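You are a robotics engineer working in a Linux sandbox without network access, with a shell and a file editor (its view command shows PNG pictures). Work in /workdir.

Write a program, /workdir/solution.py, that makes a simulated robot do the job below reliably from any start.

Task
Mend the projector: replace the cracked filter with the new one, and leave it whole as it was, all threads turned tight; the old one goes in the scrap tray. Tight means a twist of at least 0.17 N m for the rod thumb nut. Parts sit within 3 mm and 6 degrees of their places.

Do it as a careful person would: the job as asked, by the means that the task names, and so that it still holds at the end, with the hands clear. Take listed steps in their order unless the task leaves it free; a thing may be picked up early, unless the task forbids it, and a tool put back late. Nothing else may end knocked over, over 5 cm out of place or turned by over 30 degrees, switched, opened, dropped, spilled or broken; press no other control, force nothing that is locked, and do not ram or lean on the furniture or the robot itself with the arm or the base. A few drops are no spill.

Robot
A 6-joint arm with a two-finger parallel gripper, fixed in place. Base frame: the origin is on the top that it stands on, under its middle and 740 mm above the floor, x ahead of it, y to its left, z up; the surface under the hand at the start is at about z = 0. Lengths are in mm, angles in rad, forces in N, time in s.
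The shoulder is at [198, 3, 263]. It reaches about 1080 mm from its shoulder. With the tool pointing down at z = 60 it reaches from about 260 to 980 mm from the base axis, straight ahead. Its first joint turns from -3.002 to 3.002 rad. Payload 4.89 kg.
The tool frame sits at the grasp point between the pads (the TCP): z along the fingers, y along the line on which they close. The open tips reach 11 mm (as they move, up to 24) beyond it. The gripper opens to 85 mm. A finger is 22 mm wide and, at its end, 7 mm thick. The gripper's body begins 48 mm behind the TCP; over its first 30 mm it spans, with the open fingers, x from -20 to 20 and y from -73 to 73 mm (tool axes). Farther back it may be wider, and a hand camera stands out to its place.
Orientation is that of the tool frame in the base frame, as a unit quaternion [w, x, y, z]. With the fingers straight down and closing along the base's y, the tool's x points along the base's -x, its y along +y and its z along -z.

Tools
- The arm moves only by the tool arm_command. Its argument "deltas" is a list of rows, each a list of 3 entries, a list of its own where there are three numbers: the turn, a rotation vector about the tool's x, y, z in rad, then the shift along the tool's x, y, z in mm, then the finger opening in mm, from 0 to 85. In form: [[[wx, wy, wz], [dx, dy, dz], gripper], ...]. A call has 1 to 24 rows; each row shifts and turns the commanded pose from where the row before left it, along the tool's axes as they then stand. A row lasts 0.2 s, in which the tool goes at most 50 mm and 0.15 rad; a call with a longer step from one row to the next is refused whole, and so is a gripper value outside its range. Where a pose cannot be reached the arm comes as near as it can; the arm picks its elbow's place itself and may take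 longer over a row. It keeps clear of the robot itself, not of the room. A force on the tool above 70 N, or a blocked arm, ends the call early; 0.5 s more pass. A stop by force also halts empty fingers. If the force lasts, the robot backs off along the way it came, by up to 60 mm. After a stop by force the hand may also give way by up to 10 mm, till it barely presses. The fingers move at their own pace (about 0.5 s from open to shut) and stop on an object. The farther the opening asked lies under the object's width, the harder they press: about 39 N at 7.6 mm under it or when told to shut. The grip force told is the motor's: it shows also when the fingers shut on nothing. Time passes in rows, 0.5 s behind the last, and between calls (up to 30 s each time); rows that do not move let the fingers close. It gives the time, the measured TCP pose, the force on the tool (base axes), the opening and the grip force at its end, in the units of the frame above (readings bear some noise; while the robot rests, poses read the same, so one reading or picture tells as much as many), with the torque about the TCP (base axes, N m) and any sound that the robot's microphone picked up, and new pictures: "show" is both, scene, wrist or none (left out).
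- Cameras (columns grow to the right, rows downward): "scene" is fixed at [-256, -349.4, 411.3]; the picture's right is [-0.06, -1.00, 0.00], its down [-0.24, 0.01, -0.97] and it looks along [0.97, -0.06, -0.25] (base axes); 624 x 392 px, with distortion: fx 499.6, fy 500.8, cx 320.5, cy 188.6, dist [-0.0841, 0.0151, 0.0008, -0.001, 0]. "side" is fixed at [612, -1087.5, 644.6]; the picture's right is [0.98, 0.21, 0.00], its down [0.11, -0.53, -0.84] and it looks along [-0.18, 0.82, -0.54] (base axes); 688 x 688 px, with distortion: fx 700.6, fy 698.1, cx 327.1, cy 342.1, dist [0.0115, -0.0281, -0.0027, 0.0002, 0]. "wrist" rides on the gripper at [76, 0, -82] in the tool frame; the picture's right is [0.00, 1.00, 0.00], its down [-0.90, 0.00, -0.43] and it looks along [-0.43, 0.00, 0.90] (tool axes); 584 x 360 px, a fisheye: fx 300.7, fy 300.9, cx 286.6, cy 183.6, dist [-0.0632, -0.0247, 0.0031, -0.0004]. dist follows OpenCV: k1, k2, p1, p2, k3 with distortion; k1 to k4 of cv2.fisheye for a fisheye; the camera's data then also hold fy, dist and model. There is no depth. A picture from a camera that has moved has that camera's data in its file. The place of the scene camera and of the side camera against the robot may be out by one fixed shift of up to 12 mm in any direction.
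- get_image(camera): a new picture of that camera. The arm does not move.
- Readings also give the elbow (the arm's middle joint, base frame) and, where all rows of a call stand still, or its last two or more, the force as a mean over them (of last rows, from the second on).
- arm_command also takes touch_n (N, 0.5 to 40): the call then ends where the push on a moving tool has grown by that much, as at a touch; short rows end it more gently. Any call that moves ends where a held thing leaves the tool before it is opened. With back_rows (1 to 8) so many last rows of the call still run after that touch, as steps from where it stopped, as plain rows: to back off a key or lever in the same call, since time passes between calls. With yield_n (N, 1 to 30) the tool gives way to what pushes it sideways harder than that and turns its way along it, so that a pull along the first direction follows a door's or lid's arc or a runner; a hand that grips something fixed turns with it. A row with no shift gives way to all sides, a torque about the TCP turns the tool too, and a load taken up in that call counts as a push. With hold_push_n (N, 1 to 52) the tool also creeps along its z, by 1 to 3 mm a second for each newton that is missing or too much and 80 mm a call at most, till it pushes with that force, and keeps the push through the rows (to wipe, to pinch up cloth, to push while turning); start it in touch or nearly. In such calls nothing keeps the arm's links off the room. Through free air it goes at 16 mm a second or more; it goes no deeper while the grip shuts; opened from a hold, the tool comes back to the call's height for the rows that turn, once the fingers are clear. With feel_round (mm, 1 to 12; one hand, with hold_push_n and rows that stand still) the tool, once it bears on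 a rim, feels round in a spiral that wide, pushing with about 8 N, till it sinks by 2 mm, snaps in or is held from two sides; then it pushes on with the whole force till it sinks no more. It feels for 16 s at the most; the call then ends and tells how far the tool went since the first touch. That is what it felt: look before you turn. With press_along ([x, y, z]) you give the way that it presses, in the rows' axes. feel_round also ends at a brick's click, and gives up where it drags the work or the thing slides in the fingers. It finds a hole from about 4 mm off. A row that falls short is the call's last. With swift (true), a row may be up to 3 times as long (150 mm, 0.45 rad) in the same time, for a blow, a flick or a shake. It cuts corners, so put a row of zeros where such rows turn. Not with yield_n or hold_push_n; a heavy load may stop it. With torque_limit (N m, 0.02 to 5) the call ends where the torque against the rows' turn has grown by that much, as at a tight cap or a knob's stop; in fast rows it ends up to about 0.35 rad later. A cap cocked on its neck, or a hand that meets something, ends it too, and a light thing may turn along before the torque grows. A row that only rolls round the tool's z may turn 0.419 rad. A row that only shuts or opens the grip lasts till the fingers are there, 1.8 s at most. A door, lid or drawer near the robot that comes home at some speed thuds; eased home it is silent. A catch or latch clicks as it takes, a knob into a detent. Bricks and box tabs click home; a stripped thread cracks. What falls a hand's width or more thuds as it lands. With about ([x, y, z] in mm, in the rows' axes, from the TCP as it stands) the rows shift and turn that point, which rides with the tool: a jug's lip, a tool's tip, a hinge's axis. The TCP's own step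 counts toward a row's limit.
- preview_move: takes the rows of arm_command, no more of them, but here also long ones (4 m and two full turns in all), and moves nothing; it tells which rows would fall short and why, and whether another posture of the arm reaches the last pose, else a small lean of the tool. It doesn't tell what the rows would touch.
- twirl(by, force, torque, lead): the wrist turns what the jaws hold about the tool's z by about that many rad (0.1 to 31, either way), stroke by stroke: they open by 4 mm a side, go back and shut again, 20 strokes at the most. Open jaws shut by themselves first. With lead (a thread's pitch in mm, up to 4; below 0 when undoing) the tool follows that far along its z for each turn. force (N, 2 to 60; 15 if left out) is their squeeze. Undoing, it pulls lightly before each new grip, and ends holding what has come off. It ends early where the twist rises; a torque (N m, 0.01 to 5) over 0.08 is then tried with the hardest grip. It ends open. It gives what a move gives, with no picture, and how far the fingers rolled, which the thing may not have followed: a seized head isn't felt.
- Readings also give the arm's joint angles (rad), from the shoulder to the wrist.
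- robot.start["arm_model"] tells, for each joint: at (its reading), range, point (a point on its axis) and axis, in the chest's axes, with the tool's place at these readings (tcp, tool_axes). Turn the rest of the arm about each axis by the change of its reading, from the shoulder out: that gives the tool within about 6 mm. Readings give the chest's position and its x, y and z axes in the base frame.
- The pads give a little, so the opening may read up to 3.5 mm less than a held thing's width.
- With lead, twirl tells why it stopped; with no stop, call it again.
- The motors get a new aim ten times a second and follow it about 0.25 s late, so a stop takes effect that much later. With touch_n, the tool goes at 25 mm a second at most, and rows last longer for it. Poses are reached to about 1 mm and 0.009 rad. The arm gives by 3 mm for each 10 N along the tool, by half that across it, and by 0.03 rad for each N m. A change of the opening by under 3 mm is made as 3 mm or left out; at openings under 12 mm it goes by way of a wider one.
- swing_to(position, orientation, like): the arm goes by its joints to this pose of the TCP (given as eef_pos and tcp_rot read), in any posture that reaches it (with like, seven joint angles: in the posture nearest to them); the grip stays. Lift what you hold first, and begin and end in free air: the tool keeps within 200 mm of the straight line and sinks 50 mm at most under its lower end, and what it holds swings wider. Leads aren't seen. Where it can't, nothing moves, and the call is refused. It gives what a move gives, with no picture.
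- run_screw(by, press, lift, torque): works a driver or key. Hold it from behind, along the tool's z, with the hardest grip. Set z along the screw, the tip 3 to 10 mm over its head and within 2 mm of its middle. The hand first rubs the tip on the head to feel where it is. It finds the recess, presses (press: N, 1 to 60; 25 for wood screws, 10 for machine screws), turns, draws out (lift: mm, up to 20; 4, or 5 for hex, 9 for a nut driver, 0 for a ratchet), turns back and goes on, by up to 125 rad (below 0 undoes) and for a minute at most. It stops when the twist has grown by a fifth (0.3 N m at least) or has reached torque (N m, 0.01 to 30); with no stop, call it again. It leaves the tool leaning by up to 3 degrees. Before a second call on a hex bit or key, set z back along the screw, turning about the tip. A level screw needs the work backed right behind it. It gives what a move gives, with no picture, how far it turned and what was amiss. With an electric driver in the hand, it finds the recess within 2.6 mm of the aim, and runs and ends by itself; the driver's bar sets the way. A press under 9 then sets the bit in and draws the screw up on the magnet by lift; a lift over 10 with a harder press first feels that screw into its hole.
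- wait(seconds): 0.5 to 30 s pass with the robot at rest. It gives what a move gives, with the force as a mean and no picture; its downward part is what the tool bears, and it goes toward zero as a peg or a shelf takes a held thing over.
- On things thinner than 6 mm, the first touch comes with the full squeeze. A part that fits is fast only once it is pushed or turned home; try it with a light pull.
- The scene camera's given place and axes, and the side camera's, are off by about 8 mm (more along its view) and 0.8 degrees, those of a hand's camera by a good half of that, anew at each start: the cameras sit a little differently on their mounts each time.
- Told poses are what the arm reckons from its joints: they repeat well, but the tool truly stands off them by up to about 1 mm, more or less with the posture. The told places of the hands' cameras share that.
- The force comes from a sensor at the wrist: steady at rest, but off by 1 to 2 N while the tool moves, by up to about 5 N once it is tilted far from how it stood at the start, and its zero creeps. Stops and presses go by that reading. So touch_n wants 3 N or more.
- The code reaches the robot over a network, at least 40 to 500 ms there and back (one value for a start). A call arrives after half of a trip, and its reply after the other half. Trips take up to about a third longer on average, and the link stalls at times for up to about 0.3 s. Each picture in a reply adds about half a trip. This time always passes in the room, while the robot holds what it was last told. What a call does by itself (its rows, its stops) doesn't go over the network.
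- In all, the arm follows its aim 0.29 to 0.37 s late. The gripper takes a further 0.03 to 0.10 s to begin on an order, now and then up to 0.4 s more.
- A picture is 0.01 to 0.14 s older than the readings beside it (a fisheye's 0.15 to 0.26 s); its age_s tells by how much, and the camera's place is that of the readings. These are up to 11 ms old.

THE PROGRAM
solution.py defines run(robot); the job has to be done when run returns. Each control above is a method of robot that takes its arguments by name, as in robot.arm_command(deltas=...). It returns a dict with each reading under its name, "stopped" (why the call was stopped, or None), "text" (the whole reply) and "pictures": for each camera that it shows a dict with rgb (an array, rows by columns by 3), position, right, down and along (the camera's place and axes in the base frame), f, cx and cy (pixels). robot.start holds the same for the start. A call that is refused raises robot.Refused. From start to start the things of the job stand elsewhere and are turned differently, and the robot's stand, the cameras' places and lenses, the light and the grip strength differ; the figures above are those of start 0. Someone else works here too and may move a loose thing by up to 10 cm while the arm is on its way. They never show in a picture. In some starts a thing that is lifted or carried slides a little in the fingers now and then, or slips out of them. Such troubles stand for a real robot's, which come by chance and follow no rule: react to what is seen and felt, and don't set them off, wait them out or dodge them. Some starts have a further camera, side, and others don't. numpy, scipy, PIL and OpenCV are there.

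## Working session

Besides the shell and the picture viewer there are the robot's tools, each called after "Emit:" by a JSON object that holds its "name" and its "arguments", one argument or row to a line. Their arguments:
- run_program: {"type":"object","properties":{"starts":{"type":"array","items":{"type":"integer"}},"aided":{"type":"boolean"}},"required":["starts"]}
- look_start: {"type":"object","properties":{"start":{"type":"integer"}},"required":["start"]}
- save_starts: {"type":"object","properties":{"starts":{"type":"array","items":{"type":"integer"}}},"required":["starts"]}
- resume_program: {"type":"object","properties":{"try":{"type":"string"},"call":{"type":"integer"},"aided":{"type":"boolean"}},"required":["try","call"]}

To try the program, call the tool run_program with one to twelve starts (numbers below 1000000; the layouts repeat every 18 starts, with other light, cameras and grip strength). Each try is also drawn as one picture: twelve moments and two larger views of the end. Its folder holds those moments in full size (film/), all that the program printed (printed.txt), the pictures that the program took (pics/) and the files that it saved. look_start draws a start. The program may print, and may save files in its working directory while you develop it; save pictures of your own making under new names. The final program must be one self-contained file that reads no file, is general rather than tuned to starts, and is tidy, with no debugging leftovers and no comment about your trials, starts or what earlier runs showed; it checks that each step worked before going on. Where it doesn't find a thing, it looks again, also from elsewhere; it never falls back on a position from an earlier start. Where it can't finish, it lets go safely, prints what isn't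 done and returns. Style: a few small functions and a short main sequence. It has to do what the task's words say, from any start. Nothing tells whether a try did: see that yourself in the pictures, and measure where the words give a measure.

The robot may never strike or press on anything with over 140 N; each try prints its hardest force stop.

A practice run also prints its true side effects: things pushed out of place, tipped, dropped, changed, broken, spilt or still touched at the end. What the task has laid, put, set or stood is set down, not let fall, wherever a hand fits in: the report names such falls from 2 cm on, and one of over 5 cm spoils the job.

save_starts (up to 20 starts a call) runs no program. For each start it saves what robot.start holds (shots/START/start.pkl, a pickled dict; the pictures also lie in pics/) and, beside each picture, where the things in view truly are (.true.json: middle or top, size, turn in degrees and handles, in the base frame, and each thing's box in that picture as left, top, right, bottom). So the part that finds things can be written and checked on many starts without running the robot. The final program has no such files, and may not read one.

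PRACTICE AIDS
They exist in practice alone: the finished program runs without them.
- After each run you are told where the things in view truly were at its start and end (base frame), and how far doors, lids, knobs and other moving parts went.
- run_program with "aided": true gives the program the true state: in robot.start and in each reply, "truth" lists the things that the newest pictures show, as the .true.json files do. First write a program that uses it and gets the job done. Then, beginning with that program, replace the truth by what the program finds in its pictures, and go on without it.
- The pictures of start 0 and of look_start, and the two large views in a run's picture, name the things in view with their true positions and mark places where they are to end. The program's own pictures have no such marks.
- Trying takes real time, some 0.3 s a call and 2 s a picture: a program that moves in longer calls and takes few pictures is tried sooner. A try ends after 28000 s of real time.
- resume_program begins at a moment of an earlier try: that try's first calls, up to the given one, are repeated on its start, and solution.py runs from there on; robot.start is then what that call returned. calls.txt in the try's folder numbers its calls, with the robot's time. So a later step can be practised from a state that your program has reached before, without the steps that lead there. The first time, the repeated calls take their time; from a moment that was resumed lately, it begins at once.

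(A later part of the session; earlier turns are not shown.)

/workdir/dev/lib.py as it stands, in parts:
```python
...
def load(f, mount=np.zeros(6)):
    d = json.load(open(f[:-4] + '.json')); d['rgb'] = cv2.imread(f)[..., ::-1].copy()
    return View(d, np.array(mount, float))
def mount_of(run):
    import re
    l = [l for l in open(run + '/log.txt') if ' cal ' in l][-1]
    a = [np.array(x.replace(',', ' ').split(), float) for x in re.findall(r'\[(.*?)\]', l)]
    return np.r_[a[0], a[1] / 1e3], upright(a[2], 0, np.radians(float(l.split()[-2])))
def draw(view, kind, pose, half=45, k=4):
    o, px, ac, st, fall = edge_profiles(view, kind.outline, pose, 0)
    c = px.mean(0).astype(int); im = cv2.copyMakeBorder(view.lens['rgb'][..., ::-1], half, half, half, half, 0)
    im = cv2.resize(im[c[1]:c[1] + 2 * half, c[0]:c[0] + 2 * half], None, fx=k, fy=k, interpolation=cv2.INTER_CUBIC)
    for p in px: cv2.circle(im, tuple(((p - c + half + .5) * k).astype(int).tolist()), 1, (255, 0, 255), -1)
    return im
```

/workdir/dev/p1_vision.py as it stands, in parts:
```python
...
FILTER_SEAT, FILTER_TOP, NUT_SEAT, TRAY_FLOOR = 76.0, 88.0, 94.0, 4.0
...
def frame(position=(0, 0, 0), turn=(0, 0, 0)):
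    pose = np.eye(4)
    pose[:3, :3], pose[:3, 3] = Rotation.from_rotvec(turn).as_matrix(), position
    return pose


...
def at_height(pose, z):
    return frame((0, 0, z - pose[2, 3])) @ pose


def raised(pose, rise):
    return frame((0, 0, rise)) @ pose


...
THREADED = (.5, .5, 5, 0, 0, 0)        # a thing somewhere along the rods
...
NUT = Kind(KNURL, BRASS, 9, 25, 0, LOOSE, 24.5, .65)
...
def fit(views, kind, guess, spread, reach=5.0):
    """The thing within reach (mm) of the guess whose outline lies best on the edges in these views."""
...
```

```bash
cd /workdir && cat dev/p3_job.py; cat dev/p4_dev.py; cat dev/e4.py; cat dev/build.sh
```

```text
# ---------------------------------------------------------------- finding things

def views_from(hand, places, z):
    """Pictures from above these (place, turn), taken one by one from as near as there is reach and known room."""
    hand.opening = 85.0
    for xy, turn in places:
        radius, bearing = polar(xy)
        for part in (0, .3, .6, 1):
            goal = downward(ARM_AXIS + (radius + part * (480 - radius)) * along(bearing), z, bearing + np.pi + turn)
            lowest = hand.lowest([goal])[0]
            if (lowest < HIGH or not hand.room.views) and hand.travel(at_height(goal, max(z, lowest))):
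                yield hand.look()
                break


def views_of(hand, xy, z):
    return views_from(hand, [(xy, turn) for turn in (-1.2, 0, 1.2)], z)


def search(hand, centres):
    """Pictures from high up: first round these places, then all over the bench."""
    steps = (-70, -110), (-70, 110), (-240, 0), (120, -110), (120, 110), (-140, -280), (-140, 280)
    places = [place(upright(xy, 0, polar(xy)[1]), (*step, 0))[:2] for xy in centres for step in steps]
    places += [ARM_AXIS + radius * along(bearing) for radius in (350, 650) for bearing in np.arange(-2, 1.6, .5)]
    return views_from(hand, [(xy, 0) for xy in places], HIGH + 40)


def find_projector(hand):
    """Search for the projector, first round the red tray as the fixed cameras show it."""
    fixed = [View(picture) for name, picture in hand.robot.start["pictures"].items() if name != "wrist"]
    for view in search(hand, [point[:2] for view in fixed for point in patches(view, TRAY, (400, -100), 850)][:1]):
        for rough in spot([view], PROJECTOR, view.origin, 480):
            if abs(rough.pose[2, 3]) < 30 and (projector := survey(hand, rough.pose)):
                return projector
    raise Setback("the projector is not to be seen")


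def survey(hand, rough):
    """Look at the projector from several sides, which gives its exact pose and calibrates the camera."""
    square = heading_of(rough) + np.round((rest_heading(xy_of(rough)) - heading_of(rough)) / (np.pi / 2)) * np.pi / 2
    sightings = []
    for turn, back, side, z in ((0, 20, 0, 230), (-1, 15, 60, 160), (-1, 15, -60, 160), (0, 15, 60, 160),
                                (0, 15, -60, 160), (1, 15, 60, 160), (1, 15, -60, 160), (1, 20, 0, 150)):
        goal = downward(xy_of(rough), z, square + turn * np.pi / 2) @ frame((-back, side, 0))
        if hand.reaches(goal):
            hand.move(goal)
            view = hand.look()
            sightings += [(view, thing.pose) for thing in spot([view], PROJECTOR, xy_of(rough), 50)]
    if len(sightings) < 5:
        return None
    hand.mount, pose, share = calibrate(sightings)
    log("cal", len(sightings), hand.mount[:3], hand.mount[3:] * 1e3, xy_of(pose), np.degrees(heading_of(pose)), share)
    hand.room = Room(View(view.lens, hand.mount) for view in hand.room.views)
    hand.room.add_projector(pose)
    return best([Thing(share, PROJECTOR, pose)])


def amid_bench(view, kind):
    """The places of the kind's patches that have bench or tray round them."""
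    ring = np.c_[(abs(kind.outline[:, 0]).max() + 20) * along(np.arange(24) * np.pi / 12), np.zeros(24)]
    return [point[:2] for point in patches(view, kind, view.origin, 450)
            if np.isfinite(view.floor_behind(point + ring)).mean() > .35]


def leads(hand, projector, kinds):
    """Places where such a thing may lie: from the latest pictures, on the projector, then from a new search."""
    for kind, view in product(kinds, hand.room.views[:-30:-1]):
        yield from amid_bench(view, kind)
    yield xy_of(projector)
    for view in search(hand, [xy_of(projector)]):
        yield from (xy for kind in kinds for xy in amid_bench(view, kind))


def lies_loose(thing, projector):
    """Whether the thing lies low or on top of the projector: it is no fitted part, nor printed on the leaflet."""
    points = place(np.linalg.inv(projector) @ thing.pose, thing.kind.outline[:, :3])
    x, y, z = abs(points.mean(0))
    fitted = np.hypot(x - ROD_X, y) < 5 or np.hypot(x, y) < 15 and z < FILTER_SEAT
    return not fitted and (points[:, 2].min() < 28 or np.hypot(x, y) < 65)


def locate(hand, projector, name, kinds, wanted=lambda views, thing: True):
    """Follow the leads, with a close look from three sides, till one of them is the loose thing that is wanted."""
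    checked = []
    for xy in leads(hand, projector, kinds):
        if all(np.linalg.norm(xy - other) > 50 for other in checked):
            checked.append(xy)
            views = list(views_of(hand, xy, 100))
            for thing in (thing for kind in kinds if views for thing in spot(views, kind, xy, 2 * kind.width + 40)):
                log("seen", name, KN(thing), thing.pose[:3, 3], np.degrees([tilt_of(thing.pose), heading_of(thing.pose)]), thing.share, "lead", xy)
                if lies_loose(thing, projector) and wanted(views, thing):
                    return thing
    raise Setback(f"the {name} is not to be seen")


def locate_filter(hand, projector, cracked):
    """The filter that is on the rods, else the loose one; one that is not face up may be either."""
    return (on_rods(hand, FITTED_FILTER, raised(projector, FILTER_SEAT))
            or locate(hand, projector, "cracked filter" if cracked else "new filter", [FILTER, FILTER_FACE_DOWN],
                      lambda views, thing: tilt_of(thing.pose) > 1 or is_cracked(views, thing.pose) == cracked))


def on_rods(hand, kind, seat):
    """The part that is on the rods, on this seat or over it; None if it shows from no side."""
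    for view in views_of(hand, xy_of(seat), NEAR + 25):
        things = [fit([view], kind, at_height(seat, z), THREADED) for z in np.arange(seat[2, 3], ROD_TOP + 1, 6)]
        log("on rods", KN(things[0]), [(t.share, (t.pose - seat)[:3, 3]) for t in [max(things, key=lambda t: t.share)]])
        things = [thing for thing in things if seat[2, 3] - 7 < thing.pose[2, 3] < ROD_TOP + 4]
        if thing := best(thing for thing in things if apart(thing.pose, seat) < 3):
            return thing
    return None


def is_seated(thing, seat):
    return thing is not None and abs(thing.pose[2, 3] - seat[2, 3]) < 2


def is_askew(thing):
    return tilt_of(thing.pose) > (.1 if thing.kind.period else .35)


# ---------------------------------------------------------------- handling

def grip_pose(thing, heading, lean=0.0, shift=0.0):
    """The tool's pose for holding the thing across its width, with the fingertips just above what it lies on."""
    x, y, z = place(thing.pose, (shift, 0, 8))
    sag = thing.kind.width / 2 * abs(thing.pose[2, 1]) * (thing.kind.period > 0)
    bottom = z - 8 if not is_askew(thing) else max(place(thing.pose, thing.kind.outline[:, :3])[:, 2].min(), 0)
    tips = downward((x, y), max(z - 6 - sag, bottom + 2 + 7 * abs(np.sin(lean))), heading)
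    return tips @ frame(turn=(0, lean, 0)) @ frame((4 * np.sign(lean), 0, -tip_depth(thing.kind.width)))


def both_ways(xy, heading):
    """The heading and its opposite as far as the last joint has them in its range, the easier first."""
    rolls = wrap(heading - rest_heading(xy) + np.array([0, np.pi]))
    return [rest_heading(xy) + roll for roll in sorted(rolls, key=abs) if abs(roll) < 2.75]


def round_about(xy):
    """Headings for handling a round thing, the easier for the last joint first."""
    return rest_heading(xy) + .6 * np.array([0, 1, -1, 2, -2, 3, -3])


def pitch(forward, up):
    """The lean of the hand that would bring an axis upright; half a turn counts as positive."""
    return wrap(np.arctan2(forward, up) - .6) + .6


def holds_on(thing):
    """The ways of gripping the thing; a toppled one is taken with the hand leaning, so that it can be turned up."""
    xy, (length, across, axis) = xy_of(thing.pose), thing.pose[:3, :3].T
    if thing.kind.period:
        length = length if abs(length[2]) < .7 else np.cross(across, (0, 0, 1))
        headings, shifts = both_ways(xy, np.arctan2(length[1], length[0])), (0, 20, -20) if is_askew(thing) else (0,)
    else:
        on_side = [heading + turn for turn in (0, .3, -.3) for heading in both_ways(xy, np.arctan2(axis[1], axis[0]))]
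        headings, shifts = on_side if abs(axis[2]) < .9 else round_about(xy), (0,)
    leans = {heading: -.6 * np.fix(np.clip(pitch(axis[:2] @ along(heading), axis[2]), -1, 1)) for heading in headings}
    return [grip_pose(thing, heading, part * lean, shift)
            for shift in shifts for part in (1, .5, 0) for heading, lean in leans.items()]


def rest_pose(hand, xy, z, heading):
    """The tool's pose for setting its load down here, leaning so that the load is as upright as it can be."""
    x, y, down = hand.load.pose[:3, 2]
    most = 1.3 if hand.load.kind.period else 1.0
    lean = np.clip([-y, pitch(x, -down) * (abs(y) < .8), 0], [-.5, -.6, 0], [.5, most, 0])
    pose = downward(xy, 0, heading) @ frame(turn=(0, lean[1], 0)) @ frame(turn=(lean[0], 0, 0))
    pose[:2, 3] -= place(pose @ hand.load.pose, (0, 0, 8))[:2] - xy
    return raised(pose, z - place(pose, hand.points())[:, 2].min())


def approach(hand, goals):
    """Go to just above one of these poses: an early one that is in reach, has room and has not been tried."""
    tries = [sum(apart(goal, old) < 10 and abs(roll_of(goal) - roll_of(old)) < .2 for old in hand.tried)
             for goal in goals]
    costs = hand.crowding(goals) + .002 * np.arange(len(goals)) + .15 * np.array(tries)
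    log("costs", costs[:14], costs.argmin(), costs.min())
    for goal in (goals[i] for i in np.argsort(costs)):
        hand.tried.append(goal)
        if hand.travel(raised(goal, 42), goal):
            return goal
    raise Setback("the place is out of reach")


def hover(hand, thing, goals):
    """Approach one of these poses at the thing, and see that it is still there."""
    goal = approach(hand, goals)
    seen = fit([hand.look()], thing.kind, thing.pose, (1, 1, 1, .02, .02, .02), 1.5)
    log("hover", seen.share, (seen.pose - thing.pose)[:3, 3], goal[:3, 3], np.degrees([heading_of(goal), np.pi - tilt_of(goal)]))
    if seen.share < .8 * thing.kind.least:
        raise Setback("the thing is not where it was seen")
    return goal


def over_rods(hand, goal):
    if not hand.travel(at_height(goal, NEAR), goal):
        raise Setback("the projector is out of reach")


def straddle(hand, goal, short=5.0):
    """Lower the open fingers round a thing; they may end that much short of the goal."""
    hand.settle(at_height(goal, hand.aim[2, 3]))
    left = hand.feel(goal, 7.0)
    log("straddle", left, hand.pose()[:3, 3] - goal[:3, 3])
    if left > short:
        hand.move(raised(hand.aim, 42))
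        raise Setback("the fingers met something")


def let_go(hand, width):
    hand.grip(width + 14)
    hand.move(raised(hand.aim, 42))


def lift(hand, thing, rise):
    """Shut the fingers on the thing between them and draw it up."""
    pose = thing.pose if is_askew(thing) else upright(xy_of(hand.aim), thing.pose[2, 3], heading_of(hand.aim))
    hand.grip(0 if is_askew(thing) else thing.kind.width - 9)
    log("grip", hand.state["grip_width"], hand.state["finger_force"], hand.state["wrist_force"])
    if hand.holds() and 9 < hand.state["grip_width"] < thing.kind.width + 4:
        hand.load = Thing(thing.share, FILTER if thing.kind.period else NUT, np.linalg.inv(hand.pose()) @ pose)
        if hand.feel(raised(hand.aim, rise), 15.0) < 3:
            return
    let_go(hand, thing.kind.width)
    raise Setback("the part could not be lifted")


def pick(hand, thing):
    """Pick the thing up and tell that it is held; one that lies askew is only set right on the bench."""
    hand.grip(thing.kind.width + 14)
    straddle(hand, hover(hand, thing, holds_on(thing)), 22 if is_askew(thing) else 7)
    lift(hand, thing, 42)
    if is_askew(thing):
        park(hand)
    return hand.load is not None


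def set_down(hand, goal):
    """Lower the held thing till it stands, and let go of it."""
    height = hand.feel(raised(goal, -12)) - 12
    log("set down", height, hand.state["eef_pos"], np.degrees(np.pi - tilt_of(goal)))
    hand.placed.append(xy_of(goal))
    if not -11 < height < 16:
        raise Setback("the part does not stand where it should")
    let_go(hand, hand.state["grip_width"])


def park(hand):
    """Set the held thing down on a free part of the bench."""
    spots = hand.room.free_spots(xy_of(hand.aim), hand.placed)
    set_down(hand, approach(hand, [rest_pose(hand, xy, 0, heading) for xy in spots for heading in round_about(xy)]))


def slide_on(hand, seat):
    """Lower the held part over the rods onto its seat, feeling for them if it meets their tips, and let go."""
    over_rods(hand, seat @ np.linalg.inv(hand.load.pose))
    seen = fit([hand.look()], hand.load.kind, hand.pose() @ hand.load.pose, PINCHED)
    log("in hand", (np.linalg.inv(hand.pose()) @ seen.pose)[:3, 3], np.degrees(wrap(heading_of(seen.pose) - heading_of(hand.pose()))), seen.share, "was", hand.load.pose[:3, 3])
    goal = seat @ (np.linalg.inv(seen.pose) @ hand.pose() if seen.share > .5 else np.linalg.inv(hand.load.pose))
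    hand.settle(raised(goal, ROD_TOP - seat[2, 3] + 7))
    for radius in (4, 8, None):
        height = hand.feel(raised(goal, -8)) - 8
        log("slide on", height, xy_of(hand.pose()) - xy_of(goal), hand.state["wrist_force"])
        if height < 6:
            return let_go(hand, hand.load.kind.width)
        if radius:
            hand.feel_round(radius)
            goal[:2, 3] = xy_of(hand.aim)
    hand.feel(at_height(hand.aim, NEAR), 15.0)
    raise Setback("the part does not go onto the rods")


def turn_nut(hand, seat, nut, sense, torque):
    """Take hold of the nut on its rod and turn it; tells why the turning stopped."""
    goal = grip_pose(nut._replace(pose=at_height(seat, max(seat[2, 3], nut.pose[2, 3]))), rest_heading(xy_of(seat)))
    hand.grip(NUT.width + 14)
    over_rods(hand, goal)
    straddle(hand, goal)
    return hand.twirl(sense, torque)


# ---------------------------------------------------------------- the steps of the job
# Each step first looks: it tells that it is done only if it sees so, and otherwise does what is missing.

def take_off_nut(hand, projector, x):
    seat = projector @ frame((x, 0, NUT_SEAT))
    nut = on_rods(hand, NUT, seat)
    if nut is None:
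        return True
    if "come off" not in turn_nut(hand, seat, nut, -1, .8):
        let_go(hand, NUT.width)
        raise Setback("the nut does not come off")
    lift(hand, nut._replace(pose=at_height(seat, hand.aim[2, 3] - tip_depth(NUT.width) - 2)), 18)
    park(hand)
    return False


def scrap_filter(hand, projector):
    tray = locate(hand, projector, "scrap tray", [TRAY])
    old = locate_filter(hand, projector, cracked=True)
    inside = (abs(place(np.linalg.inv(tray.pose) @ old.pose, FILTER.outline[:, :3])) < [62, 47, 26]).all()
    was_set_down = any(np.linalg.norm(xy_of(old.pose) - xy) < 10 for xy in hand.placed[-1:])
    if inside and (was_set_down or len(hand.tried) > 8):
        return True
    if pick(hand, old):
        xy = xy_of(tray.pose)
        goals = [rest_pose(hand, xy, TRAY_FLOOR, heading) for heading in both_ways(xy, heading_of(tray.pose))]
        set_down(hand, hover(hand, tray, goals))
    return False


def fit_filter(hand, projector):
    seat = upright(xy_of(projector), FILTER_SEAT, both_ways(xy_of(projector), heading_of(projector))[0])
    new = locate_filter(hand, projector, cracked=False)
    if new.kind is FITTED_FILTER and is_seated(new, seat):
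        return True
    if pick(hand, new):
        slide_on(hand, seat)
    return False


def fit_nut(hand, projector, x):
    seat = projector @ frame((x, 0, NUT_SEAT))
    nut = on_rods(hand, NUT, seat)
    if nut is None:
        if pick(hand, locate(hand, projector, "nut", [NUT])):
            slide_on(hand, upright(xy_of(seat), THREAD_START, rest_heading(xy_of(seat))))
        return False
    if nut.pose[2, 3] < THREAD_START + 4:
        why = turn_nut(hand, seat, nut, 1, TIGHT)
        let_go(hand, NUT.width)
        if "torque asked for" in why and is_seated(on_rods(hand, NUT, seat), seat):
            return True
    take_off_nut(hand, projector, x)
    return False


def withdraw(hand):
    return hand.travel(at_height(hand.aim, max(hand.aim[2, 3], 230)))


def until_done(hand, step, *arguments):
    """Repeat the step, each time with an empty hand, till it tells that it is done; None if it never does."""
    hand.tried.clear()
    for _ in range(ROUNDS):
        try:
            if hand.load:
                park(hand)
            log("==", step.__name__, arguments[1:])
            if result := step(hand, *arguments):
                return result
        except (Setback, hand.robot.Refused) as setback:
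            print(f"{step.__name__.replace('_', ' ')}: {setback}")
            log("SETBACK", setback)
    return None


def run(robot):
    hand = Hand(robot)
    steps = [("taking off the first nut", take_off_nut, -ROD_X),
             ("taking off the second nut", take_off_nut, ROD_X),
             ("putting the cracked filter in the tray", scrap_filter),
             ("fitting the new filter", fit_filter),
             ("screwing on the first nut", fit_nut, -ROD_X),
             ("screwing on the second nut", fit_nut, ROD_X)]
    projector = until_done(hand, find_projector)
    while projector and steps and until_done(hand, steps[0][1], projector.pose, *steps[0][2:]):
        steps.pop(0)
    until_done(hand, withdraw)
    print("Not done: " + "; ".join(step[0] for step in steps) if steps else "The projector is mended.")


# ---- development only
import json as _json
np.set_printoptions(suppress=True, linewidth=200, precision=2)
_LOG = open("log.txt", "w", buffering=1)
_CALLS = open("trace.txt", "w", buffering=1)
_N = [0, 0.0]


def _fmt(x):
    if isinstance(x, (float, np.floating)):
        return round(float(x), 2)
    if isinstance(x, (list, tuple)):
        return [_fmt(v) for v in x]
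    return x


def log(*a):
    print(f"#{_N[0]} {_N[1]:.0f}s", *[_fmt(x) for x in a], file=_LOG)


def KN(thing):
    return [k for k, v in globals().items() if v is thing.kind][0]


class _Spy:
    def __init__(self, robot):
        self._r, self.start, self.Refused = robot, robot.start, robot.Refused

    def __getattr__(self, name):
        def call(**kw):
            r = getattr(self._r, name)(**kw)
            _N[0] += 1
            if name == "preview_move":
                print(_N[0], name, r["text"][:200], file=_CALLS)
                if "every" not in r["text"]:
                    log("PREVIEW", r["text"][:110])
                return r
            _N[1] = r.get("clock", _N[1])
            args = {k: (len(v), v[-1][2]) if k == "deltas" else v for k, v in kw.items()}
            skip = ("text", "pictures", "elbow", "chest position", "chest axes", "joint angles", "joints allow a turn about the tool's z of", "truth")
            print(_N[0], name, args, {k: v for k, v in r.items() if k not in skip}, file=_CALLS)
            if r.get("truth"):
                print("   truth", [(t["name"], t.get("centre"), t["yaw"], t.get("tilt")) for t in r["truth"] if "filter" in t["name"] or "nut" in t["name"] or "tray" in t["name"]], file=_CALLS)
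            if r.get("stopped") and "as much as was asked" not in r["stopped"] and name != "twirl":
                log("STOP", r["stopped"], r.get("eef_pos"))
            if any("sound" in k or "heard" in k for k in r):
                log("SOUND", {k: v for k, v in r.items() if "sound" in k or "heard" in k})
            return r
        return call


_run = run


def run(robot):
    _run(_Spy(robot))


# ---- dev: induced drops
import random as _random
_RATE, _TRIES = .6, 30
_rng = _random.Random()
_D = {"left": None, "load": None}
_command = Hand.command


def _cmd(self, rows, **options):
    if self.load is not None and self.load is not _D["load"]:
        _D["load"] = self.load
        _D["left"] = _rng.uniform(55, 300) if _rng.random() < _RATE and not is_askew(self.load._replace(pose=self.pose() @ self.load.pose)) else None
    if self.load is not None and _D["left"] is not None:
        for i, row in enumerate(rows):
            _D["left"] -= np.linalg.norm(row[1])
            if _D["left"] < 0:
                _D["left"] = None
                rows = rows[:i] + [[r[0], r[1], min(85, self.load.kind.width + 25)] for r in rows[i:i + 2]]
                try:
                    return _command(self, rows, **options)
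                finally:
                    log("INDUCED DROP", self.state["eef_pos"])
    return _command(self, rows, **options)


Hand.command = _cmd
_look = Hand.look


def _lk(self):
    v = _look(self)
    _D["truth"] = [(t["name"][:9], t.get("centre"), t["yaw"], t.get("tilt")) for t in self.state.get("truth", []) if "filter" in t["name"] or "nut" in t["name"]]
    return v


Hand.look = _lk
_locate = locate


def locate(*a, **k):
    try:
        return _locate(*a, **k)
    finally:
        log("TRUTH", _D.get("truth"))
cd /workdir; cat dev/p1_vision.py dev/p2_hand.py dev/p3_job.py dev/p4_dev.py $@ > solution.py; python3 -m py_compile solution.py; date
```

```bash
cd /workdir && grep -v "travel\|costs\|PREVIEW" runs/013_start17/log.txt | sed 's/array//g' | cut -c1-230 | head -150; cat dev/lib.py; cat dev/t12.py
```

```text
#0 0s == find_projector []
#27 35s cal 8 [3.42 1.9  5.58] [ 9.87 -4.12  5.49] [635.97 107.26] 179.88 0.93
#27 35s == take_off_nut [-34.0]
#30 42s on rods NUT [[1.0, ([ 0.08, -0.21, -0.91])]]
#36 51s straddle 0.05 [-0.47 -0.19 -0.05]
#37 118s twirl None -15.18 [669.6, 107.8, 123.5]
#38 181s twirl None -12.57 [669.6, 107.2, 125.9]
#39 258s twirl None -15.71 [669.2, 107.3, 129.0]
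#40 341s twirl None -10.87 [669.4, 107.0, 130.1]
#41 424s twirl None -9.48 [669.8, 107.4, 131.0]
#42 455s twirl it turns too hard, or the strokes slip, at about 0.38 N m -2.65 [669.7, 107.6, 132.0]
#44 457s SETBACK the nut does not come off
#44 457s == take_off_nut [-34.0]
#47 463s on rods NUT [[0.78, ([ 0.4 , -0.46,  4.49])]]
#52 470s straddle 0.04 [ 0.63 -0.39 -0.04]
#53 526s twirl it has come off its thread and is still held -12.04 [670.1, 107.6, 131.6]
#54 527s grip 24.7 38.1 [0.7, -0.1, -0.2]
#57 534s INDUCED DROP [789.9, 100.0, 67.1]
#57 534s SETBACK the part slipped out of the fingers
#57 534s == take_off_nut [-34.0]
#60 539s on rods NUT [[0.25, ([-3.72, -2.07, 10.33])]]
#63 543s on rods NUT [[0.17, ([ 3.49, -1.04, -5.46])]]
#66 548s on rods NUT [[0.21, ([-1.62, -5.57, 21.68])]]
#66 548s == take_off_nut [34.0]
#69 554s on rods NUT [[0.98, ([ 0.07, -0.19, -1.1 ])]]
#77 565s straddle 0.25 [ 0.43 -0.24  0.25]
#78 631s twirl None -15.18 [601.4, 107.7, 122.7]
#79 694s twirl None -12.57 [601.4, 107.9, 124.9]
#80 755s twirl it has come off its thread and is still held -12.57 [601.7, 107.8, 132.7]
#81 756s grip 24.5 37.8 [-0.1, 0.2, 0.0]
#87 770s set down 0.55 [484.7, 109.6, 26.5] 0.36
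#89 772s == take_off_nut [34.0]
#92 777s on rods NUT [[0.22, ([ 0.91,  0.31, 14.38])]]
#95 781s on rods NUT [[0.12, ([ 2.21, -0.27, 15.84])]]
#98 786s on rods NUT [[0.19, ([-0.3 ,  3.02,  6.98])]]
#98 786s == scrap_filter []
#107 801s seen scrap tray TRAY [659.05 207.32   0.  ] [ 0.   -1.61] 1.0 lead [660.4 217.8]
#107 801s TRUTH [['new filte', [932.0, 160.0, 9.0], -151.0, 0], ['rod thumb', [484.0, 110.0, 8.0], -28.0, 0], ['rod thumb', [769.0, 113.0, 8.0], -34.0, 0], ['cracked f', [635.0, 108.0, 85.0], 0.0, 0]]
#110 808s on rods FITTED_FILTER [[1.0, ([-0.21,  0.21, -0.27])]]
#114 813s hover 1.0 [-0.19 -0.25  0.92] [635.76 107.47 100.03] [179.88   0.  ]
#119 820s straddle 0.07 [ 0.54 -0.07  0.07]
#120 822s grip 43.9 30.9 [0.4, 0.0, 1.0]
#124 829s SOUND {'heard': 'thud'}
#124 829s INDUCED DROP [658.8, 207.7, 97.5]
#124 829s SETBACK the part slipped out of the fingers
#124 829s == scrap_filter []
#133 843s seen scrap tray TRAY [659.08 207.28   0.  ] [ 0.   -1.59] 0.97 lead [659.12 212.97]
#133 843s TRUTH [['new filte', [932.0, 160.0, 9.0], -151.0, 0], ['rod thumb', [484.0, 110.0, 8.0], -28.0, 0], ['rod thumb', [769.0, 113.0, 8.0], -34.0, 0], ['cracked f', [658.0, 208.0, 13.0], -3.0, 0]]
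#136 849s on rods FITTED_FILTER [[0.98, ([  0.96,  -1.  , -23.11])]]
#139 854s on rods FITTED_FILTER [[1.0, ([  1.3 ,   0.17, -22.29])]]
#142 858s on rods FITTED_FILTER [[0.29, ([-1.49, -4.76,  9.14])]]
#151 873s seen cracked filter FILTER [933.37 160.    -0.04] [ 0.4 28.6] 0.99 lead [935.19 159.73]
#160 890s seen cracked filter FILTER [658.8  207.42   3.73] [ 0.65 -2.8 ] 0.99 lead [659.96 209.58]
#160 890s TRUTH [['new filte', [932.0, 160.0, 9.0], -151.0, 0], ['rod thumb', [484.0, 110.0, 8.0], -28.0, 0], ['rod thumb', [769.0, 113.0, 8.0], -34.0, 0], ['cracked f', [658.0, 208.0, 13.0], -3.0, 0]]
#165 898s hover 0.92 [ 0.43 -0.21 -0.02] [658.75 207.34  28.03] [177.2   0. ]
#170 905s straddle 0.03 [-0.25  0.36 -0.03]
#171 906s grip 43.9 30.7 [0.8, 0.1, 0.8]
#175 912s hover 0.62 [ 0.96  0.13 -0.36] [658.85 207.46  28.37] [178.41   0.41]
#177 917s set down -0.27 [659.3, 207.7, 28.1] 0.41
#179 919s == scrap_filter []
#188 933s seen scrap tray TRAY [659.26 207.55   0.  ] [ 0.  -1.5] 0.99 lead [659.57 205.1 ]
#188 933s TRUTH [['new filte', [932.0, 160.0, 9.0], -151.0, 0], ['rod thumb', [484.0, 110.0, 8.0], -28.0, 0], ['rod thumb', [769.0, 113.0, 8.0], -34.0, 0], ['cracked f', [658.0, 208.0, 13.0], -2.0, 0]]
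#191 939s on rods FITTED_FILTER [[0.98, ([  0.39,  -0.57, -21.87])]]
#194 944s on rods FITTED_FILTER [[1.0, ([  1.09,   0.15, -21.73])]]
#197 948s on rods FITTED_FILTER [[0.25, ([-1.79, -4.22,  8.76])]]
#206 963s seen cracked filter FILTER [933.41 160.03   0.12] [ 0.3  28.63] 0.99 lead [934.89 160.1 ]
#215 980s seen cracked filter FILTER [659.45 207.55   3.66] [ 0.78 -1.9 ] 0.99 lead [660.73 209.87]
#215 980s TRUTH [['new filte', [932.0, 160.0, 9.0], -151.0, 0], ['rod thumb', [484.0, 110.0, 8.0], -28.0, 0], ['rod thumb', [769.0, 113.0, 8.0], -34.0, 0], ['cracked f', [658.0, 208.0, 13.0], -2.0, 0]]
#215 980s == fit_filter []
#218 987s on rods FITTED_FILTER [[0.98, ([  0.57,  -0.91, -23.13])]]
#221 992s on rods FITTED_FILTER [[1.0, ([  1.19,   0.19, -22.04])]]
#224 996s on rods FITTED_FILTER [[0.25, ([-0.42, -5.14, 10.34])]]
#233 1011s seen new filter FILTER [933.6  160.07  -0.03] [ 0.61 28.63] 0.98 lead [935.21 159.89]
#233 1011s TRUTH [['new filte', [932.0, 160.0, 9.0], -151.0, 0], ['rod thumb', [484.0, 110.0, 8.0], -28.0, 0], ['rod thumb', [769.0, 113.0, 8.0], -34.0, 0], ['cracked f', [658.0, 208.0, 13.0], -2.0, 0]]
#238 1019s hover 0.97 [-0.35 -0.33  0.67] [933.51 160.05  24.27] [-151.37    0.  ]
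#243 1026s straddle 0.07 [-0.11  0.25 -0.07]
#244 1027s grip 43.9 31.1 [0.5, 0.1, 0.8]
#248 1035s in hand [ 0.46 -0.32 23.16] -0.27 0.76 was [ 0.02 -0.18 23.92]
#252 1042s slide on 0.14 [0.08 0.06] [0.4, 0.1, 1.8]
#254 1044s == fit_filter []
#257 1048s on rods FITTED_FILTER [[1.0, ([ 0.16,  0.09, -0.19])]]
#257 1048s == fit_nut [-34.0]
#260 1052s on rods NUT [[0.3, ([-3.79, -1.67, 11.84])]]
#263 1056s on rods NUT [[0.21, ([  8.34,   0.29, -14.99])]]
#266 1060s on rods NUT [[0.33, ([0.34, 1.65, 9.91])]]
#275 1075s seen nut NUT [485.32 109.85  -0.84] [2.03 0.25] 0.99 lead [484.03 109.56]
#275 1075s TRUTH [['new filte', [635.0, 108.0, 85.0], 180.0, 0], ['rod thumb', [484.0, 110.0, 8.0], -28.0, 0], ['rod thumb', [769.0, 113.0, 8.0], -34.0, 0], ['cracked f', [658.0, 208.0, 13.0], -2.0, 0]]
#279 1082s hover 1.0 [-0.12 -0.33  0.  ] [485.13 109.63  25.5 ] [176.86   0.  ]
#281 1086s straddle 0.2 [-0.03 -0.13  0.2 ]
#282 1087s grip 24.7 31.2 [0.4, 0.1, 0.8]
#286 1095s in hand [-0.19 -0.66 25.94] -0.02 0.95 was [-0.11  0.02 26.34]
#289 1099s slide on -0.34 [ 0.09 -0.31] [0.6, 0.1, 1.1]
#291 1101s == fit_nut [-34.0]
#294 1106s on rods NUT [[0.92, ([ 0.3 , -0.65,  4.27])]]
#299 1113s straddle 0.08 [-0.07  0.41  0.08]
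#300 1177s twirl None 18.33 [669.3, 107.5, 121.7]
#301 1239s twirl None 15.71 [669.6, 107.4, 119.9]
#302 1274s twirl the twist at the wrist rose to the torque asked for 4.0 [669.6, 107.6, 118.7]
#307 1282s on rods NUT [[1.0, ([ 0.22, -0.45, -1.22])]]
#307 1282s == fit_nut [34.0]
#310 1285s on rods NUT [[0.19, ([ 0.74,  1.  , 16.34])]]
#313 1289s on rods NUT [[0.16, ([  6.61,   3.46, -14.24])]]
#316 1294s on rods NUT [[0.21, ([ 0.84,  0.42, 12.48])]]
#325 1309s seen nut NUT [770.03 112.97  -0.29] [0.89 0.07] 1.0 lead [771.13 112.77]
#325 1309s TRUTH [['new filte', [635.0, 108.0, 85.0], 180.0, 0], ['rod thumb', [669.0, 108.0, 101.0], -60.0, 0], ['rod thumb', [769.0, 113.0, 8.0], -34.0, 0], ['cracked f', [658.0, 208.0, 13.0], -2.0, 0]]
#329 1316s hover 0.97 [ 0.27 -0.68 -0.15] [769.99 112.86  26.06] [144.   0.]
#331 1321s straddle 0.34 [-0.29  0.04  0.34]
#332 1322s grip 24.7 32.4 [-0.8, -0.1, 0.9]
#335 1327s SOUND {'heard': 'thud'}
#335 1327s INDUCED DROP [672.9, 110.6, 151.2]
#335 1327s SETBACK the part slipped out of the fingers
#335 1327s == fit_nut [34.0]
#338 1331s on rods NUT [[0.14, ([ 0.92,  0.3 , 15.71])]]
#341 1335s on rods NUT [[0.11, ([ 0.09, -0.59, 21.77])]]
#344 1340s on rods NUT [[0.2, ([-0.6 , -6.37, 23.  ])]]
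#354 1356s seen nut NUT [757.64 112.5   15.09] [178.84 -62.06] 1.0 lead [756.31 111.27]
#354 1356s TRUTH [['new filte', [635.0, 108.0, 85.0], 180.0, 0], ['rod thumb', [669.0, 108.0, 101.0], -60.0, 0], ['rod thumb', [757.0, 113.0, 8.0], -160.0, 180], ['cracked f', [658.0, 208.0, 13.0], -2.0, 0]]
#358 1362s hover 0.69 [-0.27  1.04  0.1 ] [759.87 102.24  28.31] [-78.56  34.38]
#363 1370s straddle 0.91 [-0.17 -0.04 -0.91]
#364 1371s grip 24.7 37.3 [0.7, 0.5, 2.3]
#370 1389s set down 1.57 [792.3, 80.3, 24.2] 57.3
#372 1392s == fit_nut [34.0]
#375 1396s on rods NUT [[0.2, ([-4.84,  7.44, 30.66])]]
#378 1401s on rods NUT [[0.12, ([-0.13, -0.94, 22.1 ])]]
#381 1405s on rods NUT [[0.22, ([ 0.83,  1.11, 11.46])]]
#390 1420s seen nut NUT [791.66  92.04  12.72] [92.14 19.74] 0.76 lead [791.74 101.05]
#390 1420s TRUTH [['new filte', [635.0, 108.0, 85.0], 180.0, 0], ['rod thumb', [669.0, 108.0, 101.0], -60.0, 0], ['rod thumb', [788.0, 100.0, 13.0], 20.0, 90], ['cracked f', [658.0, 208.0, 13.0], -2.0, 0]]
#395 1430s hover 0.98 [ 0.2  -0.91 -0.74] [785.85 109.54  28.77] [108.37  34.38]
#397 1434s straddle 0.57 [ 0.15  0.36 -0.57]
#398 1435s grip 24.7 37.6 [-0.8, -0.7, -0.1]
#403 1447s set down 1.37 [806.7, 145.3, 23.8] 57.3
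#405 1449s == fit_nut [34.0]
#408 1454s on rods NUT [[0.22, ([-4.81,  7.11, 28.85])]]
#411 1459s on rods NUT [[0.11, ([ 3.81,  3.74, -8.69])]]
#414 1463s on rods NUT [[0.22, ([ 0.32,  0.64, 11.39])]]
#423 1478s seen nut NUT [801.19 156.11   0.13] [ 0.92 -0.03] 1.0 lead [726.32 154.2 ]
#423 1478s TRUTH [['new filte', [635.0, 108.0, 85.0], 180.0, 0], ['rod thumb', [669.0, 108.0, 101.0], -60.0, 0], ['rod thumb', [800.0, 156.0, 8.0], 28.0, 0], ['cracked f', [658.0, 208.0, 13.0], -2.0, 0]]
#427 1484s hover 1.0 [-0.04  0.21  0.02] [801.32 156.07  26.48] [-178.22    0.  ]
#430 1490s straddle 0.58 [ 0.18 -0.37 -0.58]
#431 1491s grip 24.7 30.3 [-0.3, 0.8, 2.0]
#435 1498s in hand [ 0.21 -0.33 26.06] 0.03 0.97 was [ 0.08  0.3  26.17]
#439 1504s slide on -0.35 [ 0.09 -0.15] [-0.4, 0.5, 1.6]
#441 1506s == fit_nut [34.0]
#444 1510s on rods NUT [[0.9, ([-0.03, -0.51,  4.49])]]
#452 1521s straddle 0.27 [0.13 0.16 0.27]
#453 1586s twirl None 18.33 [601.6, 107.5, 121.9]
#454 1648s twirl None 15.71 [602.2, 108.2, 120.0]
#455 1683s twirl the twist at the wrist rose to the torque asked for 4.43 [601.3, 107.7, 118.6]
#460 1690s on rods NUT [[1.0, ([ 0.02, -0.47, -1.75])]]
#460 1690s == withdraw []
import json, glob, cv2, numpy as np
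exec(''.join(open(f'/workdir/dev/{p}.py').read() for p in ('p1_vision','p2_hand','p3_job')))
def log(*a): pass
def KN(thing): return [k for k, v in globals().items() if v is thing.kind][0]
np.set_printoptions(suppress=True, linewidth=200, precision=2)
def load(f, mount=np.zeros(6)):
    d = json.load(open(f[:-4] + '.json')); d['rgb'] = cv2.imread(f)[..., ::-1].copy()
    return View(d, np.array(mount, float))
def mount_of(run):
    import re
    l = [l for l in open(run + '/log.txt') if ' cal ' in l][-1]
    a = [np.array(x.replace(',', ' ').split(), float) for x in re.findall(r'\[(.*?)\]', l)]
    return np.r_[a[0], a[1] / 1e3], upright(a[2], 0, np.radians(float(l.split()[-2])))
def draw(view, kind, pose, half=45, k=4):
    o, px, ac, st, fall = edge_profiles(view, kind.outline, pose, 0)
    c = px.mean(0).astype(int); im = cv2.copyMakeBorder(view.lens['rgb'][..., ::-1], half, half, half, half, 0)
    im = cv2.resize(im[c[1]:c[1] + 2 * half, c[0]:c[0] + 2 * half], None, fx=k, fy=k, interpolation=cv2.INTER_CUBIC)
    for p in px: cv2.circle(im, tuple(((p - c + half + .5) * k).astype(int).tolist()), 1, (255, 0, 255), -1)
    return im
import json, glob, cv2, numpy as np,sys,time
exec(open('/workdir/dev/p1_vision.py').read())
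src=open('/workdir/dev/lib.py').read(); exec(src[src.index('def log'):])
def test(run,ids,kind,xy,half=90):
    m,p=mount_of(run); views=[load(f'{run}/pics/{i:03d}_wrist.png',m) for i in ids]
    t0=time.time(); cr=crossings(views,kind,xy,half); out=[]
    k0=kind._replace(least=0)
    for c in cr:
        t=match(views,k0,c); print('  ',c,t and (t.pose[:3,3],round(np.degrees(tilt_of(t.pose))),round(np.degrees(heading_of(t.pose))),round(t.share,2),[round(find_edges(v,kind.outline,t.pose,0)[1],2) for v in views]))
        if t: out.append(t)
    print(run,ids,len(cr),'%.1fs'%(time.time()-t0))
    if out:
        t=max(out,key=lambda t:t.share); row=[]
        for v in views:
            try: row.append(draw(v,kind,t.pose,45 if kind is NUT else 60,4 if kind is NUT else 3))
            except Exception as e: row.append(np.zeros((360,360,3),np.uint8))
        return np.hstack([cv2.resize(r,(300,300)) for r in row])
    return np.zeros((300,900,3),np.uint8)
if __name__=='__main__':
    rows=[test('runs/011_start5',[271,277,283],FILTER_FACE_DOWN,(190,-420)),
      test('runs/012_start10',[203,206,209],FILTER,(73,-568)),
      test('runs/012_start10',[203,206,209],NUT,(158,-580)),
      test('runs/012_start10',[203,206,209],FILTER_FACE_DOWN,(73,-568)),
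      test('runs/012_start10',[193,196,200],FILTER,(158,-385)),
      test('runs/012_start10',[193,196,200],NUT,(258,-385),150),]
    cv2.imwrite('/tmp/m.png',np.vstack([np.hstack(rows[i:i+2]) for i in range(0,len(rows),2)]))
```

```bash
cd /workdir && grep -v "travel\|costs\|PREVIEW" runs/013_start9/log.txt | sed 's/array//g' | cut -c1-200 | grep -n "on rods\|slide on\|==" | tail -70; ls runs/013_start9 runs/013_start9/pics | head -30
```

```text
27:#72 489s on rods NUT [[0.21, ([0.3, 2.2, 7.9])]]
28:#75 494s on rods NUT [[0.2, ([ 3.19, -1.81,  6.43])]]
29:#75 494s == scrap_filter []
32:#87 519s on rods FITTED_FILTER [[1.0, ([-0.36, -0.51, -1.58])]]
38:#104 549s == scrap_filter []
41:#116 571s on rods FITTED_FILTER [[1.0, ([ -0.8 ,  -1.36, -23.29])]]
42:#119 576s on rods FITTED_FILTER [[1.0, ([  0.63,  -0.78, -21.37])]]
43:#122 581s on rods FITTED_FILTER [[1.0, ([  0.63,  -0.07, -21.41])]]
46:#131 599s == fit_filter []
47:#134 606s on rods FITTED_FILTER [[1.0, ([ -0.73,  -1.36, -23.14])]]
48:#137 612s on rods FITTED_FILTER [[1.0, ([  0.59,  -0.84, -21.85])]]
49:#140 617s on rods FITTED_FILTER [[1.0, ([  0.44,  -0.06, -21.24])]]
57:#185 710s slide on -0.09 [0.13 0.17] [0.6, -1.1, 0.6]
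58:#187 713s == fit_filter []
59:#190 717s on rods FITTED_FILTER [[1.0, ([-0.4 , -0.54, -1.57])]]
60:#190 717s == fit_nut [-34.0]
61:#193 721s on rods NUT [[0.24, ([ 1.77, -0.83,  4.76])]]
62:#196 726s on rods NUT [[0.21, ([ 3.26, -2.33, -4.42])]]
63:#199 732s on rods NUT [[0.13, ([-6.67, -1.7 , 22.99])]]
70:#226 780s slide on -0.01 [ 0.04 -0.29] [0.9, -0.9, 0.9]
71:#228 783s == fit_nut [-34.0]
72:#231 788s on rods NUT [[0.75, ([ 0.8 ,  0.95, 10.38])]]
73:#234 791s on rods NUT [[0.75, ([ 0.7 ,  0.82, 10.01])]]
80:#244 831s == fit_nut [-34.0]
81:#247 837s on rods NUT [[0.25, ([-12.55, -19.18, -37.04])]]
82:#250 842s on rods NUT [[0.22, ([ 12.62, -19.14, -36.97])]]
83:#253 847s on rods NUT [[0.22, ([-12.68,  -7.82,  33.03])]]
90:#279 904s == fit_nut [-34.0]
91:#282 909s on rods NUT [[0.21, ([-2.74, -4.94, -8.71])]]
92:#285 914s on rods NUT [[0.21, ([ 3.09, -3.59, -7.75])]]
93:#288 920s on rods NUT [[0.16, ([ 3.45, -2.76,  5.95])]]
100:#330 976s == fit_nut [-34.0]
101:#333 983s on rods NUT [[0.17, ([-2.42, -4.62, -7.86])]]
102:#336 988s on rods NUT [[0.19, ([ 2.81, -2.12, -3.81])]]
103:#339 993s on rods NUT [[0.23, ([-11.28,  -7.85,  30.4 ])]]
110:#370 1050s slide on -0.1 [-0.43  0.04] [0.8, -0.8, 0.8]
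111:#372 1053s == fit_nut [-34.0]
112:#375 1058s on rods NUT [[0.73, ([ 1.01,  1.52, 11.03])]]
113:#378 1062s on rods NUT [[0.75, ([ 1.17,  1.48, 10.48])]]
119:#391 1254s == fit_nut [-34.0]
120:#394 1260s on rods NUT [[0.71, ([ 0.93,  1.3 , 10.41])]]
121:#397 1264s on rods NUT [[0.71, ([ 0.95,  1.34, 10.51])]]
125:#405 1308s == fit_nut [-34.0]
126:#408 1314s on rods NUT [[0.75, ([ 1.03,  1.48, 10.49])]]
127:#411 1317s on rods NUT [[0.74, ([ 1.34,  1.45, 11.02])]]
135:#429 1522s == fit_nut [-34.0]
136:#432 1530s on rods NUT [[0.27, ([-13.15, -20.47, -40.33])]]
137:#435 1535s on rods NUT [[0.21, ([ 3.22, -2.11, -4.48])]]
138:#438 1540s on rods NUT [[0.22, ([-10.83,  -7.44,  30.13])]]
145:#464 1588s slide on -0.48 [ 0.06 -0.59] [0.6, -0.8, -0.1]
146:#466 1591s == fit_nut [-34.0]
147:#469 1596s on rods NUT [[0.73, ([ 0.94,  1.35, 10.23])]]
148:#472 1600s on rods NUT [[0.73, ([ 1.01,  1.46, 10.4 ])]]
154:#484 1654s == fit_nut [-34.0]
155:#487 1660s on rods NUT [[0.25, ([-12.72, -19.5 , -38.03])]]
156:#490 1665s on rods NUT [[0.24, ([  3.62,  -4.78, -10.24])]]
157:#493 1670s on rods NUT [[0.25, ([-11.71,  -7.76,  31.6 ])]]
166:#512 1708s == fit_nut [-34.0]
167:#515 1712s on rods NUT [[0.17, ([ -3.82,  -6.71, -13.32])]]
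168:#518 1717s on rods NUT [[0.27, ([ 2.21, -4.07, -6.84])]]
169:#521 1723s on rods NUT [[0.14, ([-9.46, -6.46, 26.92])]]
176:#550 1780s == fit_nut [-34.0]
177:#553 1786s on rods NUT [[0.24, ([-14.48, -23.02, -47.39])]]
178:#556 1791s on rods NUT [[0.25, ([ 3.15, -4.16, -8.14])]]
179:#559 1796s on rods NUT [[0.16, ([ 0.04,  0.25, 11.24])]]
186:#618 1879s == fit_nut [-34.0]
187:#622 1892s on rods NUT [[0.17, ([ -2.9 ,  -5.65, -10.12])]]
188:#625 1897s on rods NUT [[0.22, ([ 3.27, -2.18, -4.8 ])]]
189:#628 1902s on rods NUT [[0.25, ([-0.09, -6.53, 11.68])]]
196:#682 1964s == withdraw []
runs/013_start9:
calls.txt
film
film.png
log.txt
pics
printed.txt
solution.py
trace.txt

runs/013_start9/pics:
000_scene.json
000_scene.png
000_side.json
000_side.png
000_wrist.json
000_wrist.png
003_wrist.json
003_wrist.png
007_wrist.json
007_wrist.png
011_wrist.json
011_wrist.png
015_wrist.json
015_wrist.png
019_wrist.json
019_wrist.png
022_wrist.json
022_wrist.png
026_wrist.json
```

```bash
cd /workdir && export OMP_NUM_THREADS=1 && grep " cal " runs/013_start9/log.txt; cat > dev/t13.py <<'E'
exec(open('/workdir/dev/lib.py').read())
rows=[]
for run,ids,x in (('runs/013_start9',[231,375,469],-34),('runs/013_start17',[294,47,307],-34)):
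    m,p=mount_of(run); seat=p@frame((x,0,NUT_SEAT))
    for i in ids:
        v=load(f'{run}/pics/{i:03d}_wrist.png',m)
        things=[fit([v],NUT,at_height(seat,z),THREADED) for z in np.arange(94,113,3)]
        print(run,i,[(round(t.share,2),(t.pose-seat)[:3,3].round(1).tolist()) for t in things])
        t=max(things,key=lambda t:t.share)
        rows.append(np.hstack([draw(v,NUT,t.pose,35,6),draw(v,NUT,raised(seat,6),35,6)]))
cv2.imwrite('/tmp/m.png',np.vstack([np.hstack([rows[i],rows[i+3]]) for i in range(3)]))
E
python3 dev/t13.py; grep -A1 "^231 " runs/013_start9/trace.txt | cut -c1-400
```

```text
#27 41s cal 8 [-3.73 -0.92 -4.99] [2.17 3.61 5.58] [ 258.12 -285.01] 90.02 0.9
231 arm_command {'deltas': (1, 85.0), 'show': 'wrist'} {'stopped': None, 'clock': 787.7, 'eef_pos': [257.8, -318.8, 174.9], 'tcp_rot': [-0.002, 0.893, 0.449, 0.0], 'wrist_force': [0.1, -0.3, -0.1], 'mean force': [0.18, -0.12, 0.0], 'moment': [0.06, -0.01, -0.03], 'grip_width': 85.3, 'finger_force': 0.1}
   truth [('new filter', [258.0, -285.0, 85.0], -89.0, 0), ('rod thumb nut', [345.0, -224.0, 8.0], 19.0, 0), ('rod thumb nut', [258.0, -319.0, 107.0], -44.0, 0), ('cracked filter', [314.0, -445.0, 13.0], -90.0, 0), ('scrap tray', None, -90.0, None), ('scrap tray', [313.0, -445.0, 11.0], -90.0, 0)]Traceback (most recent call last):
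  File "/workdir/dev/t13.py", line 6, in <module>
    v=load(f'{run}/pics/{i:03d}_wrist.png',m)
  File "<string>", line 7, in load
FileNotFoundError: [Errno 2] No such file or directory: 'runs/013_start9/pics/231_wrist.json'
```

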